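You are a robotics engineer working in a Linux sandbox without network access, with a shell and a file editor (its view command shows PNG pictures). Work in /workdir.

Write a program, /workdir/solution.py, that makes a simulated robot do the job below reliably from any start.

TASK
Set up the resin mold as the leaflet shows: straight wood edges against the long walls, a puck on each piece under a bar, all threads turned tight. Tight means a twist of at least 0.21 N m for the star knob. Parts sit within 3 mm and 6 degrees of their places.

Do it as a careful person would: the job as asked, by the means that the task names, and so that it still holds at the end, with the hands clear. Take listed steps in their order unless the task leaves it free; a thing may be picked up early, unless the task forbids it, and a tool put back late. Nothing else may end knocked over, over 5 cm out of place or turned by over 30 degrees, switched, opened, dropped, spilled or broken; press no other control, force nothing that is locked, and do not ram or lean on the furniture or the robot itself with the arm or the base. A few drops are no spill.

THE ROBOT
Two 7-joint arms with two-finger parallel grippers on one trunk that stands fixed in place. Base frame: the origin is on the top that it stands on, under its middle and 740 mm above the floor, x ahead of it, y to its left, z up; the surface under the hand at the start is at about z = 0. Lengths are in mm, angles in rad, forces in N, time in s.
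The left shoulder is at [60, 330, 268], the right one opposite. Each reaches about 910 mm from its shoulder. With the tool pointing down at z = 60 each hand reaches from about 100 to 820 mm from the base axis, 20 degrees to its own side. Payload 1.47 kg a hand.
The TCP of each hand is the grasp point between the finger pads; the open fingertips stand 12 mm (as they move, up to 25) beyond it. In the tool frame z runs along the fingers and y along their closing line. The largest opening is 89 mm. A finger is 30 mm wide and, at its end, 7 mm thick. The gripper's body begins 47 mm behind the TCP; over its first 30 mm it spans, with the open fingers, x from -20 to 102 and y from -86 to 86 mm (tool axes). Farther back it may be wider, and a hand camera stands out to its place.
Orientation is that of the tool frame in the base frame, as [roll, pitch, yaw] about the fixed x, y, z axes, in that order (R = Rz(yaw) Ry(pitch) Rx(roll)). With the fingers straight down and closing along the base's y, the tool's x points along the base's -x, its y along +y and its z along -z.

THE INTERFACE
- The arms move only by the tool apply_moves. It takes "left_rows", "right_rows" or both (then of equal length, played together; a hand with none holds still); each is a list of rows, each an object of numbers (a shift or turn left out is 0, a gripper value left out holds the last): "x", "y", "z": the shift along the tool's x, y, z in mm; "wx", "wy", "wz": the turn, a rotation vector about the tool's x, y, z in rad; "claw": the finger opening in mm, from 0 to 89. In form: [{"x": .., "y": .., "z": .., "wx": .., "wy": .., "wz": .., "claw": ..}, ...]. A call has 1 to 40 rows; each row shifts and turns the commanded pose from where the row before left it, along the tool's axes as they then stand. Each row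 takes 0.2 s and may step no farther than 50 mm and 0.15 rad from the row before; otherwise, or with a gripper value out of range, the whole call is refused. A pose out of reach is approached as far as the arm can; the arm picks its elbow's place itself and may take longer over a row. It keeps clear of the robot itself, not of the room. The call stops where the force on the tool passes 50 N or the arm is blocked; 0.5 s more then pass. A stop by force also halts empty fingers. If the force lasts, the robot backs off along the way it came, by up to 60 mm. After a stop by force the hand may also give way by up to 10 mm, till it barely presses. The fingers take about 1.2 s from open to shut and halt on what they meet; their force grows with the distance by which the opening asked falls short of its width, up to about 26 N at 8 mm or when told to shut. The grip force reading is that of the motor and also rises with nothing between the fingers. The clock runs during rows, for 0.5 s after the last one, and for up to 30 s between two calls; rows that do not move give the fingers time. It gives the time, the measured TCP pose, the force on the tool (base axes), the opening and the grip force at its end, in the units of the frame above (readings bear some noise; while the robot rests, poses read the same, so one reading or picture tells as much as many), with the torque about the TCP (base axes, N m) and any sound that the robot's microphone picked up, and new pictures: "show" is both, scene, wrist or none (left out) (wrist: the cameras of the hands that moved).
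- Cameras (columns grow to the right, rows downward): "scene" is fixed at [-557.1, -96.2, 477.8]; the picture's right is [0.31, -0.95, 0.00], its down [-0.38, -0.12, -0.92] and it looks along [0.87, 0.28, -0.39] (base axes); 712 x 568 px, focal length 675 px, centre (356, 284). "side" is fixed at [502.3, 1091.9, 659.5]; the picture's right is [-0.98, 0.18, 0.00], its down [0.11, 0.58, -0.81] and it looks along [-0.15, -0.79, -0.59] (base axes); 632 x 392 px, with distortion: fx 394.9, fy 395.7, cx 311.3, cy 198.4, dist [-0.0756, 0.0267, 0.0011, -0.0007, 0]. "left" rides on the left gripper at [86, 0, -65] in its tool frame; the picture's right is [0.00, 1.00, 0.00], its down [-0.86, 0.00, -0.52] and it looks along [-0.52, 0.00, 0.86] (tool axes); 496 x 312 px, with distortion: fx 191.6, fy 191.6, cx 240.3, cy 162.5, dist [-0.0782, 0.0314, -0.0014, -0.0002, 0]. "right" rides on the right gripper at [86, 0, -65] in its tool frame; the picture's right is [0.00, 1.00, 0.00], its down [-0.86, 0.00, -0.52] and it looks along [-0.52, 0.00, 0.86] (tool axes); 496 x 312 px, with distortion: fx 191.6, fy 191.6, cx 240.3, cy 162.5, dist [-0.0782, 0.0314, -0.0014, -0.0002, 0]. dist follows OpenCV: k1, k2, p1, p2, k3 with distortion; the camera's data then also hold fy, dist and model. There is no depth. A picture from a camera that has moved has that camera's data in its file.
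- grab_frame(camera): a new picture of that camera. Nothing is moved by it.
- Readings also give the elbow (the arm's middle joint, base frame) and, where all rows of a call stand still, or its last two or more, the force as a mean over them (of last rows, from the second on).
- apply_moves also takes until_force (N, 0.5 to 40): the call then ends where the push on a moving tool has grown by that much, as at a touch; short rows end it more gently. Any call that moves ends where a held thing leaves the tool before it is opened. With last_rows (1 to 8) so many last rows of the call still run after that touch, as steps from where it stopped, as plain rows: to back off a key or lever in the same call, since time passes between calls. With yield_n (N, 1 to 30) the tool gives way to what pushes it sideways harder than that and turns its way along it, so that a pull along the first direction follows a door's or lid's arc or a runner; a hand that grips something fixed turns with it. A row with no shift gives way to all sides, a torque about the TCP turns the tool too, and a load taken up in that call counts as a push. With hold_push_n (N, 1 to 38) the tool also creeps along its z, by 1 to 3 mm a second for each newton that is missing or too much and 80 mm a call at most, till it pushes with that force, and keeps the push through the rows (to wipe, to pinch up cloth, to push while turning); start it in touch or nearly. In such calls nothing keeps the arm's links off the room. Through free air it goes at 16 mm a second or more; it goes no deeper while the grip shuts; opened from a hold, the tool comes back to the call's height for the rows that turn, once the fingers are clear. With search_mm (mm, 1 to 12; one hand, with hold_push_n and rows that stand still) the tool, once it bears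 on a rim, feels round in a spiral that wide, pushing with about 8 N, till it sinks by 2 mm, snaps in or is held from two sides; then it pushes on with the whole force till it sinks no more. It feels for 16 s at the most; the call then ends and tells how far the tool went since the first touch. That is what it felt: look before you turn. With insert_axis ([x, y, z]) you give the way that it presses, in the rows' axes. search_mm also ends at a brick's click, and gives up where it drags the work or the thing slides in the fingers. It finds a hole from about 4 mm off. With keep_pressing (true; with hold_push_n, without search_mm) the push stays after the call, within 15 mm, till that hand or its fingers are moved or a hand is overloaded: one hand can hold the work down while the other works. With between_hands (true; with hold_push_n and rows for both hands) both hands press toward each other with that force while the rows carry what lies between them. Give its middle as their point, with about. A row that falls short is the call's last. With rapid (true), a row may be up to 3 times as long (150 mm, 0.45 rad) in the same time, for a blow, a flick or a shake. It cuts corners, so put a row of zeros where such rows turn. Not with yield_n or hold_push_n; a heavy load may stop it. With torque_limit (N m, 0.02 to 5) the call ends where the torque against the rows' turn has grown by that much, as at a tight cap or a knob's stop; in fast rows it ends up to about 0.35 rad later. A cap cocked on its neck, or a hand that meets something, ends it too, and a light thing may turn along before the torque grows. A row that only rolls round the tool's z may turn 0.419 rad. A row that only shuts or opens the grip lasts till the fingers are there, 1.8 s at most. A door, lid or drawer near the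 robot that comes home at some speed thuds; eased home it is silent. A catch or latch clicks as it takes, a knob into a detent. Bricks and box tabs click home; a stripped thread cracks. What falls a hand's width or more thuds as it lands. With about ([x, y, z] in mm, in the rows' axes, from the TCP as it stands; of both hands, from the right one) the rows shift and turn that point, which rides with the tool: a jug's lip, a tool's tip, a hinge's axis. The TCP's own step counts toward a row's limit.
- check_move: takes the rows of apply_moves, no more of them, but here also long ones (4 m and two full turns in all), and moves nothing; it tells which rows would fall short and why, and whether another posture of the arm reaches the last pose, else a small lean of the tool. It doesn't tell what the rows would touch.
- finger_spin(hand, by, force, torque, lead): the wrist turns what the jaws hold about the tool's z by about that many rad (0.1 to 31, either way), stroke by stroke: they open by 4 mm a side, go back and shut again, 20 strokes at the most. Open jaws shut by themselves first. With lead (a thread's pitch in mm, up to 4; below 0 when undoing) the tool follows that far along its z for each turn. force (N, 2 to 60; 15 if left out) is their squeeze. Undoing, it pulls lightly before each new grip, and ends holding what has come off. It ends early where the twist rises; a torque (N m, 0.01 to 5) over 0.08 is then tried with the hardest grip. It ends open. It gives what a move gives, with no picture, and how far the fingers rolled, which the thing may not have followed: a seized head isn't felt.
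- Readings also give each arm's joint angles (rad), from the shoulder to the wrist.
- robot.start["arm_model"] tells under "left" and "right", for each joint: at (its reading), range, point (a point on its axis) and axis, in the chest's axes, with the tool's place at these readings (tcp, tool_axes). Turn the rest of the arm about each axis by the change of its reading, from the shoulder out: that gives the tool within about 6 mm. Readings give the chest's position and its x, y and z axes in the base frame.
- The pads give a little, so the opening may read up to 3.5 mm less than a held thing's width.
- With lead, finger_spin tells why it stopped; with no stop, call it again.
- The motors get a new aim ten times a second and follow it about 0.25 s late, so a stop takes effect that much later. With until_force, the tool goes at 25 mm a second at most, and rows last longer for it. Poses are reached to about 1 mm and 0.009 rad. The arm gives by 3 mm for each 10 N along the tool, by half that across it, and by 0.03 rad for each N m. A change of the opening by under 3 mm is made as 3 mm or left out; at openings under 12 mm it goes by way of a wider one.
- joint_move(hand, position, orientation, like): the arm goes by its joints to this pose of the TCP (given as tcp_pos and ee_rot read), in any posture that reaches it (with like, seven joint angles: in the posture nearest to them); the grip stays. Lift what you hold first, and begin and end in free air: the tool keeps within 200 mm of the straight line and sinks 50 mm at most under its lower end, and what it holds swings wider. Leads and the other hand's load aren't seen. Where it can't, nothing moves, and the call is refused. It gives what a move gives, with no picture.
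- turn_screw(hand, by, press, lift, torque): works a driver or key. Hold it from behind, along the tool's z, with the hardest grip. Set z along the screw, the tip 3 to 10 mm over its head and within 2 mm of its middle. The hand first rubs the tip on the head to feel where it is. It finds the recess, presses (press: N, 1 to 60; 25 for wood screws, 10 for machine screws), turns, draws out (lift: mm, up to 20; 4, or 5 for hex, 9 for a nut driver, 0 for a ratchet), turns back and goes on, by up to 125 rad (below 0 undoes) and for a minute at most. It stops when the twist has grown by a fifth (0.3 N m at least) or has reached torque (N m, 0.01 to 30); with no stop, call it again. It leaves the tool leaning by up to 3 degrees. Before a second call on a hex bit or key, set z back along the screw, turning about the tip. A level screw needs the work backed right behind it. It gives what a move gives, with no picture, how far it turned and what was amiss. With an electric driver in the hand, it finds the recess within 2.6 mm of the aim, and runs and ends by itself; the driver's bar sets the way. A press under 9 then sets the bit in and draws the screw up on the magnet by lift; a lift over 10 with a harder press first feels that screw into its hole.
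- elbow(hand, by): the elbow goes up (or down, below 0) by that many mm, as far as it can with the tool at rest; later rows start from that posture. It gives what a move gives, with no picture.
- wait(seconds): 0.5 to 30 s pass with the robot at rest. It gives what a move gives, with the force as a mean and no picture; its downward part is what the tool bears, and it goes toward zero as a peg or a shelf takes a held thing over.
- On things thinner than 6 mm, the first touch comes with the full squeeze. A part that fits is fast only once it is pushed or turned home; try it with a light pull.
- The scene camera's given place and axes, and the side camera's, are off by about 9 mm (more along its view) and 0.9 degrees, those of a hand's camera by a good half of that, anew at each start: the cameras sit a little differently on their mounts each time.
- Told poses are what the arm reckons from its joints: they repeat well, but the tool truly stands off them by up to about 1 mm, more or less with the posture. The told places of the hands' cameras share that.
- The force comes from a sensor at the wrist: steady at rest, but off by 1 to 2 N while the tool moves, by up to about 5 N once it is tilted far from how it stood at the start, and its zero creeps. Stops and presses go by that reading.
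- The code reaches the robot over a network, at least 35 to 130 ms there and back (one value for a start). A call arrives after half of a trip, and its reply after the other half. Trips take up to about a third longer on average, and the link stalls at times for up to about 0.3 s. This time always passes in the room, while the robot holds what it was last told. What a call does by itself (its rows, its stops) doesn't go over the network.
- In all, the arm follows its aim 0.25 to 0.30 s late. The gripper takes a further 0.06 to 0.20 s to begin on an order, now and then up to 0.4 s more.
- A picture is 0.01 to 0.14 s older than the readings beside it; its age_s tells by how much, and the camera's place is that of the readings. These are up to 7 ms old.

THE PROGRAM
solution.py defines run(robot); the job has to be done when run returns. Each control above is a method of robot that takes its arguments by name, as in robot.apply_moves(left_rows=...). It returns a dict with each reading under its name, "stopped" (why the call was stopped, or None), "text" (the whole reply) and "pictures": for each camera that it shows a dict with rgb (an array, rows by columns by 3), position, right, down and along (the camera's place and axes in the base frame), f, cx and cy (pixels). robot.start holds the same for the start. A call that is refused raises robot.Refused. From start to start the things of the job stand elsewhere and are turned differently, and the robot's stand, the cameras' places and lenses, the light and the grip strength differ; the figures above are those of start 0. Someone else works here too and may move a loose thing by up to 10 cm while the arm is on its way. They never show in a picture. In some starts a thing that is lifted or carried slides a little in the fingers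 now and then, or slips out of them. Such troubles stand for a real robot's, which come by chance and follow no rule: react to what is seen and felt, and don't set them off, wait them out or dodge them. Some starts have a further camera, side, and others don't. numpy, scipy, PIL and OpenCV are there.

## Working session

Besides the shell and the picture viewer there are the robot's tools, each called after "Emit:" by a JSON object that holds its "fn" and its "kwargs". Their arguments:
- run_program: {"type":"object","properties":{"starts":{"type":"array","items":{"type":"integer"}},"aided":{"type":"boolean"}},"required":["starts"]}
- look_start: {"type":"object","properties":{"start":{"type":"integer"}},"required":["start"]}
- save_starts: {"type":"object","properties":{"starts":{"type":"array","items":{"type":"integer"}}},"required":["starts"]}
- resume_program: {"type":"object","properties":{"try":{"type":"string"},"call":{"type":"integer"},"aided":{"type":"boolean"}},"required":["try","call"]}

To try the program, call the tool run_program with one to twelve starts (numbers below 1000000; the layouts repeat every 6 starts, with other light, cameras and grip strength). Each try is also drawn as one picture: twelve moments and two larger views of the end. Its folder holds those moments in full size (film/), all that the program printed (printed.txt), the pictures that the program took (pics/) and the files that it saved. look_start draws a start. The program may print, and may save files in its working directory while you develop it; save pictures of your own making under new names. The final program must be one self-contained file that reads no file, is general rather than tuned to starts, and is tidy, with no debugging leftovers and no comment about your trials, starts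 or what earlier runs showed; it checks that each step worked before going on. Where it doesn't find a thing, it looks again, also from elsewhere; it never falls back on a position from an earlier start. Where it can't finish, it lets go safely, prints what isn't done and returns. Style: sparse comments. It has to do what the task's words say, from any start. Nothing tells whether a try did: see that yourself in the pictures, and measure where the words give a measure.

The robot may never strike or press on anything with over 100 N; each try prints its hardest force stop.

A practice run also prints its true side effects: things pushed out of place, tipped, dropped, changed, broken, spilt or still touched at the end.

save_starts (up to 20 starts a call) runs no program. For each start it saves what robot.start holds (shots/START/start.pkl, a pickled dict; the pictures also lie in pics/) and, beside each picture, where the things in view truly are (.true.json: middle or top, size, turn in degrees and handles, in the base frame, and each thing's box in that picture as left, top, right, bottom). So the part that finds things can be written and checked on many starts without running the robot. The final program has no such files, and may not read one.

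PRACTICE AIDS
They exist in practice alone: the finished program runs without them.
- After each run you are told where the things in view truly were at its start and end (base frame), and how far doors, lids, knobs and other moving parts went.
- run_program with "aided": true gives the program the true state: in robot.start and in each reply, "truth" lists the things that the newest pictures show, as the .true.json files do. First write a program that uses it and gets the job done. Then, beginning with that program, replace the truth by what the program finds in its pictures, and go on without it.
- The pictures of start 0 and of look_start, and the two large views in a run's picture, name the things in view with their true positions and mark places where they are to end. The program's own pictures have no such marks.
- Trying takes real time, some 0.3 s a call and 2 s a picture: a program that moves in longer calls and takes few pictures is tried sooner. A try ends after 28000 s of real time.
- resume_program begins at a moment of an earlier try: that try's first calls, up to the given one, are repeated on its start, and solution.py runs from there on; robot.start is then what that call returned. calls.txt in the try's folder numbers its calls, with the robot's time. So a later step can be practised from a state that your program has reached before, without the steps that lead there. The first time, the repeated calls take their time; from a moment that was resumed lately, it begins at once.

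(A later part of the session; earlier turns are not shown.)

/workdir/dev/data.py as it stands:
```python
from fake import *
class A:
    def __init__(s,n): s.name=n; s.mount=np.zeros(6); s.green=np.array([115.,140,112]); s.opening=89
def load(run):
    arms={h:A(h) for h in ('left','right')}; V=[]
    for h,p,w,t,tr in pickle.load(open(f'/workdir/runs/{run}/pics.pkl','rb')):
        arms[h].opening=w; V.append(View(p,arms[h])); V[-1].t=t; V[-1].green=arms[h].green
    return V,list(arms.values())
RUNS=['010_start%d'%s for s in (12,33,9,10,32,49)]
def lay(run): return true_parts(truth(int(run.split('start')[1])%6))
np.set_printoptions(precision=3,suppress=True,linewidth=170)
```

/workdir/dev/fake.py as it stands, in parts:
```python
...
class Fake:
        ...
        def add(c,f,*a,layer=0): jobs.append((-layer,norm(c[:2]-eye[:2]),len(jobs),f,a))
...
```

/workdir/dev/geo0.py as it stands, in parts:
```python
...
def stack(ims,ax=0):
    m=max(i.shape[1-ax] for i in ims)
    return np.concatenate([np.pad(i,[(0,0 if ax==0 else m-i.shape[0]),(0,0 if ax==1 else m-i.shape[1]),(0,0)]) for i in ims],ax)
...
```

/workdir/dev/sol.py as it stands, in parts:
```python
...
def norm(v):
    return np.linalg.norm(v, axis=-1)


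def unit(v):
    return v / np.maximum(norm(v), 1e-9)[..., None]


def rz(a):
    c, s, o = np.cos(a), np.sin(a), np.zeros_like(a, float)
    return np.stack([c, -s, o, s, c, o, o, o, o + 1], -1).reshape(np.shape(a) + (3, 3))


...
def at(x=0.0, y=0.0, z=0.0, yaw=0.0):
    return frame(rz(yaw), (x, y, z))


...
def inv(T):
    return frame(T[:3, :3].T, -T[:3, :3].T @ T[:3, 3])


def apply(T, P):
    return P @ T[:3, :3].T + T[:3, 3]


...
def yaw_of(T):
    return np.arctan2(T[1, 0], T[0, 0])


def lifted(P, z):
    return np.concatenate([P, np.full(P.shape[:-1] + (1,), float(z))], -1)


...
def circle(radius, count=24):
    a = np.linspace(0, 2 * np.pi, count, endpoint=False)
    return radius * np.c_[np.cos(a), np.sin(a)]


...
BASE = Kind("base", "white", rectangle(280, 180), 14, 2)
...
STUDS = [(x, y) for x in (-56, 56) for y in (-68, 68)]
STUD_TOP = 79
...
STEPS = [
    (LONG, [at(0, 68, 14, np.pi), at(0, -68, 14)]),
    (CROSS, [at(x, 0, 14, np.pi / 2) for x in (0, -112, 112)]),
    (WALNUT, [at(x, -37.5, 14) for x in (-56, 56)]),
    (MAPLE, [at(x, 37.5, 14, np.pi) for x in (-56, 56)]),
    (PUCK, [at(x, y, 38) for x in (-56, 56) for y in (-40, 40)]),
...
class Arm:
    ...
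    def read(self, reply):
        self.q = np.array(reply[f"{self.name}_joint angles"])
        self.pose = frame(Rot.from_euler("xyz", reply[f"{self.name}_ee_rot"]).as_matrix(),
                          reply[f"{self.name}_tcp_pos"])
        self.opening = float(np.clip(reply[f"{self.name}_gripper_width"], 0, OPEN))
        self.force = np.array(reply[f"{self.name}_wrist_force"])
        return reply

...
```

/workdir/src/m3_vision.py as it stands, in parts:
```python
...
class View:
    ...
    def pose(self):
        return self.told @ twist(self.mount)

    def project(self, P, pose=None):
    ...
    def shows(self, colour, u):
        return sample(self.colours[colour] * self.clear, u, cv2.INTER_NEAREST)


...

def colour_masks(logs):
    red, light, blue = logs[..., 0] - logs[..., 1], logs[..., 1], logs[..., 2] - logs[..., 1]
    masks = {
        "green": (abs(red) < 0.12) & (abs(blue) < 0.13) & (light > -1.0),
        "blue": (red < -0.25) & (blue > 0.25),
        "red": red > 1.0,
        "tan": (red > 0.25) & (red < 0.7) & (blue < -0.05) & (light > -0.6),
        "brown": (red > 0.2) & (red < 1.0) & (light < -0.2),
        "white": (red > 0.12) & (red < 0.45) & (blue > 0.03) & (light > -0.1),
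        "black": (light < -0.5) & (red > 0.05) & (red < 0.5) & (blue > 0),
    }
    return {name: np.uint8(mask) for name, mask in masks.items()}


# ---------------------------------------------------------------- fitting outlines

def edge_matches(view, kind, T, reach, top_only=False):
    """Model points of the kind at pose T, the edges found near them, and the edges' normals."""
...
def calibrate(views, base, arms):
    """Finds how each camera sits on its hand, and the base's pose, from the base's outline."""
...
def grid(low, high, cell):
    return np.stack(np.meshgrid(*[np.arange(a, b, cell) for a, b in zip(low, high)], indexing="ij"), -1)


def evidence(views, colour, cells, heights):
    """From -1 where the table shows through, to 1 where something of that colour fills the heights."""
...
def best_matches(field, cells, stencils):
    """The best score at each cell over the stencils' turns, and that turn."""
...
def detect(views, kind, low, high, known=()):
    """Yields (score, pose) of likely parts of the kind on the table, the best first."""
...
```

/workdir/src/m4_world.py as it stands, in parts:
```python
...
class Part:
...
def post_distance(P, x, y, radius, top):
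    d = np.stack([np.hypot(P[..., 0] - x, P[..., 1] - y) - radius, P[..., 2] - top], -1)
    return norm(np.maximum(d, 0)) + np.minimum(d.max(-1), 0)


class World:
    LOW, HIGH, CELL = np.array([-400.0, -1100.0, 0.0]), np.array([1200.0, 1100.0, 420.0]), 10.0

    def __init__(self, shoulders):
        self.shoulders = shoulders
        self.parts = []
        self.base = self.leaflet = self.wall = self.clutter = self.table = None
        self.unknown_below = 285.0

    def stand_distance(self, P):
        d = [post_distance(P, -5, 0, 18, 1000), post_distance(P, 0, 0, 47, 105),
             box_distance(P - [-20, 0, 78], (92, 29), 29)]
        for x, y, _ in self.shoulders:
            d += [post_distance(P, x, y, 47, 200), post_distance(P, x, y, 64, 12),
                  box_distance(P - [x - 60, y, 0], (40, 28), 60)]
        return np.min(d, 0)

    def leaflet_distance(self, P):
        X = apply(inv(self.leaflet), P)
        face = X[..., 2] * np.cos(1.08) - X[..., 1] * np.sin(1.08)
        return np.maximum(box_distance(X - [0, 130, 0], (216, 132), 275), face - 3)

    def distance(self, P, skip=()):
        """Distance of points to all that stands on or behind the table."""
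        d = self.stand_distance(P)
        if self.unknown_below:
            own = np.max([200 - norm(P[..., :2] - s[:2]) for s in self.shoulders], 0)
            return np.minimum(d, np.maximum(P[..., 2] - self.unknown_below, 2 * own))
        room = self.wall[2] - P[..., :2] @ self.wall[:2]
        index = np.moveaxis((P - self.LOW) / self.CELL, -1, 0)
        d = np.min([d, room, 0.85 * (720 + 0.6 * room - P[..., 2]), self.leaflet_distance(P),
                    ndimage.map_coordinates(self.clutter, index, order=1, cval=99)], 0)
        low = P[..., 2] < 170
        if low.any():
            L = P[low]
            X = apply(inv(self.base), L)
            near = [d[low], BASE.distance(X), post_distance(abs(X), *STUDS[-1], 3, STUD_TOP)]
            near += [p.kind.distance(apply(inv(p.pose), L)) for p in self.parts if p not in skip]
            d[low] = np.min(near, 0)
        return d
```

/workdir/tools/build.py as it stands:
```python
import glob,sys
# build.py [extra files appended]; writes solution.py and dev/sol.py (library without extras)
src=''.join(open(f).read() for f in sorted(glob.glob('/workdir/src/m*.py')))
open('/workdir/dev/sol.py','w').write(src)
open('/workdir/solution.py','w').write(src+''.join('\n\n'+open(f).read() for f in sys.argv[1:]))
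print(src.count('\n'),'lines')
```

View /workdir/view/a.png

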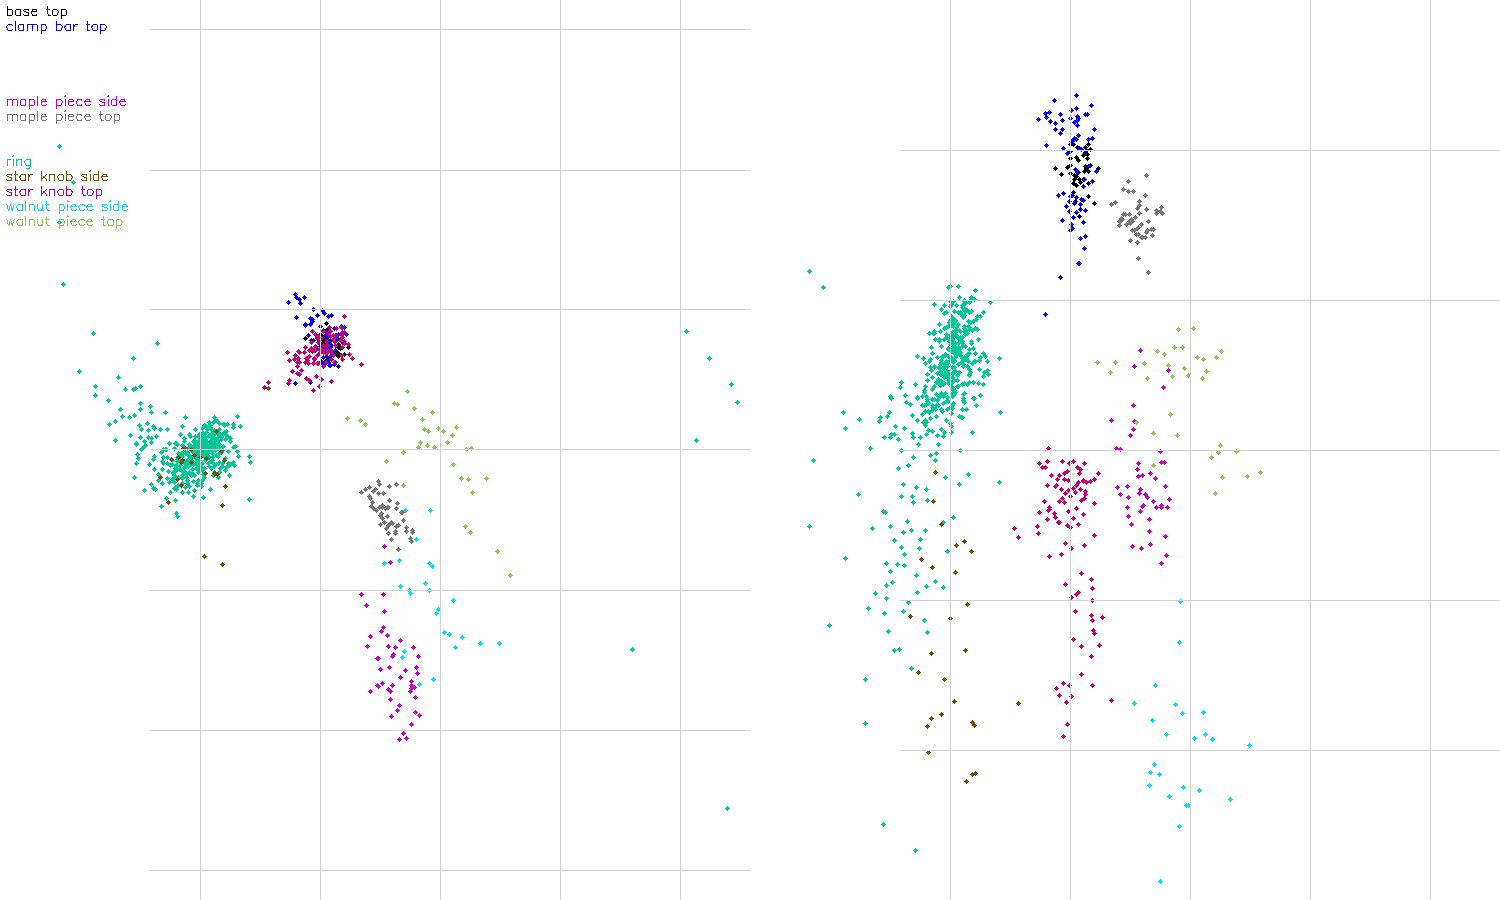

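```bash
cd /workdir; python - <<'E'
s=open('src/m3_vision.py').read()
a=s.index('def colour_masks'); b=s.index('# ---------------------------------------------------------------- fitting')
s=s[:a]+'''def colour_masks(logs):
    red, light, blue = logs[..., 0] - logs[..., 1], logs[..., 1], logs[..., 2] - logs[..., 1]
    wood = (red > 0.16) & (red < 0.68) & (red - blue > 0.15)
    grey = (red > 0.09) & (red < 0.33) & (blue > 0.04) & (blue < 0.28)
    masks = {
        "green": (red > -0.17) & (red < 0.09) & (abs(blue) < 0.11) & (light > -0.7),
        "blue": (red < -0.1) & (blue > 0.24),
        "red": red > 0.68,
        "tan": wood & (light - 3 * blue > -0.2),
        "brown": wood & (light - 3 * blue < 0.15),
        "white": grey & (light > -0.25),
        "black": (grey & (light < -0.3)) | ((light < -0.95) & (abs(red - 0.1) < 0.22) & (abs(blue) < 0.25)),
    }
    return {name: np.uint8(mask) for name, mask in masks.items()}


'''+s[b:]
s+='''

def find_leaflet(views, base):
    """The pose of the leaflet's lower edge, with +y toward its back."""
    cells = grid(base[:2, 3] - 560, base[:2, 3] + 560, 5)
    field = evidence(views, "white", cells, [6])
    field[BASE.distance(apply(inv(base), lifted(cells, 1))) < 8] = -1
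    local = lifted(grid((-260, -260), (261, 261), 5), 0)

    def kernel(yaw):
        x, y, _ = np.moveaxis(local @ rz(yaw), -1, 0)
        sheet, front = (abs(x) < 212) & (y > 0) & (y < 16), (abs(x) < 212) & (y < 0) & (y > -16)
        flanks = (abs(abs(x) - 228) < 14) & (abs(y - 4) < 12)
        return yaw, np.float32(sheet / sheet.sum() - 0.7 * front / front.sum() - 0.3 * flanks / flanks.sum())

    yaws = yaw_of(base) + np.add.outer([0, np.pi], np.arange(-0.5, 0.5, 0.02)).ravel()
    best, turn = best_matches(field, cells, map(kernel, yaws))
    away = ((cells - base[:2, 3]) * np.stack([-np.sin(turn), np.cos(turn)], -1)).sum(-1)
    best[(away < 70) | (away > 350)] = -9
    i = np.unravel_index(best.argmax(), best.shape)
    return at(*cells[i], 0, turn[i]) if best[i] > 1.1 else None
'''
open('src/m3_vision.py','w').write(s)
s=open('src/m4_world.py').read()
a=s.index('class World'); b=s.index('    def stand_distance')
s=s[:a]+'''class World:
    """What is known to be in the way. Until the leaflet is found, only the air over seen table is free."""
    LOW, HIGH, CELL = np.array([-500.0, -1100.0, 0.0]), np.array([1200.0, 1100.0, 330.0]), 10.0

    def __init__(self, shoulders):
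        self.shoulders = shoulders
        self.parts = []
        self.base = self.leaflet = self.wall = self.clutter = self.unknown = None
        self.cells = grid(self.LOW[:2], self.HIGH[:2], self.CELL)
        self.bare = np.zeros(self.cells.shape[:2], bool)
        self.inset = np.zeros(self.cells.shape[:2])

    def map_table(self, views):
        """Marks where the table was seen bare, and how far each cell lies inside its outline."""
        self.bare = np.any([v.shows("green", v.project(lifted(self.cells, 0))) for v in views], 0)
        wide = ndimage.binary_opening(self.bare, np.ones((4, 4)))
        labels, count = ndimage.label(ndimage.binary_dilation(wide, iterations=3))
        sizes = np.bincount(labels.ravel())
        seen = wide & (sizes[labels] > 0.2 * sizes[1:].max(initial=1))
        feet = [s[:2] + circle(64) for s in self.shoulders]
        hull = cv2.convexHull(np.float32(np.vstack([self.cells[seen], *feet])))[:, 0]
        sides = np.roll(hull, -1, 0) - hull
        normals = unit(sides)[:, ::-1] * [1, -1]
        self.inset = ((hull * normals).sum(1) - self.cells @ normals.T).min(-1)
        if self.leaflet is not None:
            back = normals[np.argmax(norm(sides) * (normals @ self.leaflet[:2, 1] > 0.85))]
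            self.wall = np.r_[back, (hull @ back).max()]

    def map_clutter(self, views):
        """Whatever stands on the table unexplained is an obstacle as high as it hides the table."""
        ground = lifted(self.cells, 1)
        known = np.min([self.stand_distance(ground), self.leaflet_distance(ground) - 8, self.kit_distance(ground)], 0)
        i, j = np.nonzero(~self.bare & (self.inset > 0) & (known > 14))
        heights = np.arange(0, self.HIGH[2], self.CELL)
        P = np.stack([lifted(self.cells[i, j], z + 5) for z in heights], 1)
        hidden = ~np.any([v.shows("green", v.project(P)) for v in views], 0) & (heights < 260)
        filled = np.zeros(self.bare.shape + heights.shape, bool)
        filled[i, j] = np.cumprod(hidden, 1)
        self.unknown = filled[..., 0]
        self.clutter = np.minimum(ndimage.distance_transform_edt(~filled, self.CELL) - 9, 99)

'''+s[b:]
a=s.index('    def distance(self, P, skip')
s=s[:a]+'''    def kit_distance(self, P, skip=()):
        X = apply(inv(self.base), P)
        return np.min([BASE.distance(X), post_distance(abs(X), *STUDS[-1], 3, STUD_TOP)]
                      + [p.kind.distance(apply(inv(p.pose), P)) for p in self.parts if p not in skip], 0)

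    def lookup(self, field, P, outside):
        index = np.moveaxis((P - self.LOW) / self.CELL, -1, 0)[:field.ndim]
        return ndimage.map_coordinates(field, index, order=1, cval=outside)

    def distance(self, P, skip=()):
        """Distance of points to all that stands on or behind the table."""
        if self.clutter is None:
            own = np.max([190 - norm(P[..., :2] - s[:2]) for s in self.shoulders], 0)
            air = np.minimum(P[..., 2] - 285, self.lookup(self.inset, P, 0))
            return np.minimum(self.stand_distance(P), np.maximum(air, 2 * own))
        room = self.wall[2] - P[..., :2] @ self.wall[:2]
        d = np.min([self.stand_distance(P), room, 0.85 * (720 + 0.6 * room - P[..., 2]),
                    self.leaflet_distance(P), self.lookup(self.clutter, P, 999)], 0)
        low = P[..., 2] < 180
        d[low] = np.minimum(d[low], self.kit_distance(P[low], skip))
        return d
'''
s=s.replace("np.minimum(ndimage.distance_transform_edt(~filled, self.CELL) - 9, 99)","ndimage.distance_transform_edt(~filled, self.CELL) - 9")
open('src/m4_world.py','w').write(s)
E
python tools/build.py; cd dev; cat >> data.py <<'E'
def drawmap(W,V=None,extra=(),k=.5,lo=(-300,-800),hi=(1150,850)):
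    c=grid(lo,hi,1/k); P=lifted(c,1.); im=np.zeros(c.shape[:2]+(3,),np.uint8)
    im[W.lookup(W.inset,P,-1)>0]=(60,60,60); im[W.lookup(np.float32(W.bare),P,0)>.5]=(90,150,90)
    if W.clutter is not None:
        h=W.lookup(np.float32((W.clutter<0).sum(2)),P,0); m=h>.3; im[m]=np.c_[np.minimum(255,120+h[m]*8),h[m]*9,h[m]*0]
        im[abs(W.leaflet_distance(P))<2]=(255,255,255); im[abs(c@W.wall[:2]-W.wall[2])<2]=(255,0,255)
    im[abs(W.stand_distance(P))<2]=(200,200,255)
    im=np.ascontiguousarray(im)
    for parts,col in ((extra,(255,255,0)),(W.parts+[Part(BASE,W.base)],(0,255,255))):
        for p in parts: cv2.polylines(im,[np.int32((apply(p.pose,lifted(p.kind.outline,0))[:,:2]-lo)[:,::-1]*k)],True,col)
    return im.transpose(1,0,2)[::-1]
E
cat > t4.py <<'E'
from data import *
import time
ims=[]
for run in RUNS:
    V,arms=load(run); d=next(detect(V,BASE,(0,-700),(900,700))); B,sp,n=calibrate(V,d[1],arms); P=lay(run); t=time.time()
    W=World([np.array([60,330,268.]),np.array([60,-330,268.])]); W.base=B; W.leaflet=find_leaflet(V,B); W.map_table(V); known=[(BASE,B)]; t1=time.time()
    c=W.cells[W.inset>0]; out=[]
    for k,slots in STEPS:
        sc=[]
        for i,(s,T) in enumerate(itertools.islice(detect(V,k,c.min(0),c.max(0),known),len(slots)+1)):
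            e=min([norm(p.pose[:2,3]-T[:2,3]) for p in P if p.kind is k],default=0); sc.append(f'{s:.2f}/{e:.0f}')
            if i<len(slots): W.parts.append(Part(k,T))
        known+=[(p.kind,p.pose) for p in W.parts if p.kind is k]; out.append(k.name[:5]+' '+' '.join(sc))
    t2=time.time(); W.map_clutter(V); print(run,(inv(B)@W.leaflet)[:2,3].round(),W.wall,round(t1-t,1),round(t2-t1,1),round(time.time()-t2,1),'\n   ',' | '.join(out)); ims.append(drawmap(W,extra=P))
sheet(ims,'a',3,.9)
E
python t4.py
```

```text
830 lines
010_start12 [ -54. -133.] [  0.713  -0.701 530.608] 0.3 24.1 0.2 
    long  1.33/0 1.21/1 0.83/83 | cross 1.45/2 1.37/2 1.18/3 | walnu 1.80/1 1.39/3 0.78/607 | maple 1.48/2 1.42/1 0.74/373 | puck 1.74/0 1.74/1 1.66/1 1.62/0 0.70/341 | clamp 1.65/1 1.64/1 0.92/106 | star  1.54/0 1.49/0 1.47/0 1.36/0 1.14/0
010_start33 [  45. -146.] [  0.707   0.707 572.756] 0.3 22.8 0.2 
    long  1.17/1 1.06/2 1.05/67 | cross 1.25/1 1.19/1 1.02/1 0.81/31 | walnu 1.69/0 1.59/2 0.79/839 | maple 1.36/1 1.28/3 0.66/506 | puck 1.34/1 1.20/0 0.92/1 0.75/478 0.66/399 | clamp 1.67/4 1.66/3 0.92/460 | star  1.63/0 1.62/0 1.55/0 0.76/0 0.73/0
010_start9 [  45. -146.] [  0.713   0.701 580.556] 0.3 21.5 0.2 
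    long  1.10/1 1.01/4 0.99/67 | cross 1.12/3 1.07/1 0.94/1 0.84/33 | walnu 1.77/0 1.68/2 0.80/658 | maple 1.44/1 1.35/2 0.78/777 | puck 1.32/2 1.16/3 1.07/2 0.75/478 0.71/401 | clamp 1.63/1 1.63/2 0.91/463 | star  1.59/0 1.53/0 1.51/0 0.84/0 0.71/0
010_start10 [   9. -159.] [  0.716  -0.699 532.762] 0.3 21.7 0.2 
    long  1.47/2 1.15/1 0.73/87 | cross 1.60/1 1.45/1 1.30/2 0.67/67 | walnu 1.75/0 1.71/1 0.81/635 | maple 1.55/1 1.48/1 0.70/428 | puck 1.76/1 1.68/1 1.66/1 1.64/2 0.78/381 | clamp 1.69/0 1.67/1 0.93/144 | star  1.75/0 1.74/0 1.73/0 1.71/0 1.15/0
010_start32 [  -4. -152.] [  0.715  -0.699 532.504] 0.4 23.1 0.2 
    long  1.27/1 0.96/0 0.92/61 | cross 1.49/1 1.33/2 1.30/1 0.65/92 | walnu 1.69/1 1.66/1 0.82/211 | maple 1.48/1 1.40/1 0.80/336 | puck 1.77/1 1.77/1 1.72/1 1.63/1 0.87/404 | clamp 1.70/1 1.66/1 0.92/126 | star  1.69/0 1.61/0 1.58/0 1.54/0 1.24/0
010_start49 [ -20. -168.] [  0.707  -0.707 579.828] 0.4 22.8 0.2 
    long  1.64/1 1.54/2 0.79/73 | cross 1.61/1 1.59/1 1.31/1 0.64/69 | walnu 1.74/1 1.65/1 0.86/146 | maple 1.49/1 1.47/0 0.78/377 | puck 1.75/0 1.69/1 1.64/1 1.57/2 0.82/504 | clamp 1.63/0 1.63/1 0.88/146 | star  1.79/0 1.76/0 1.75/0 1.70/0 1.10/0
```

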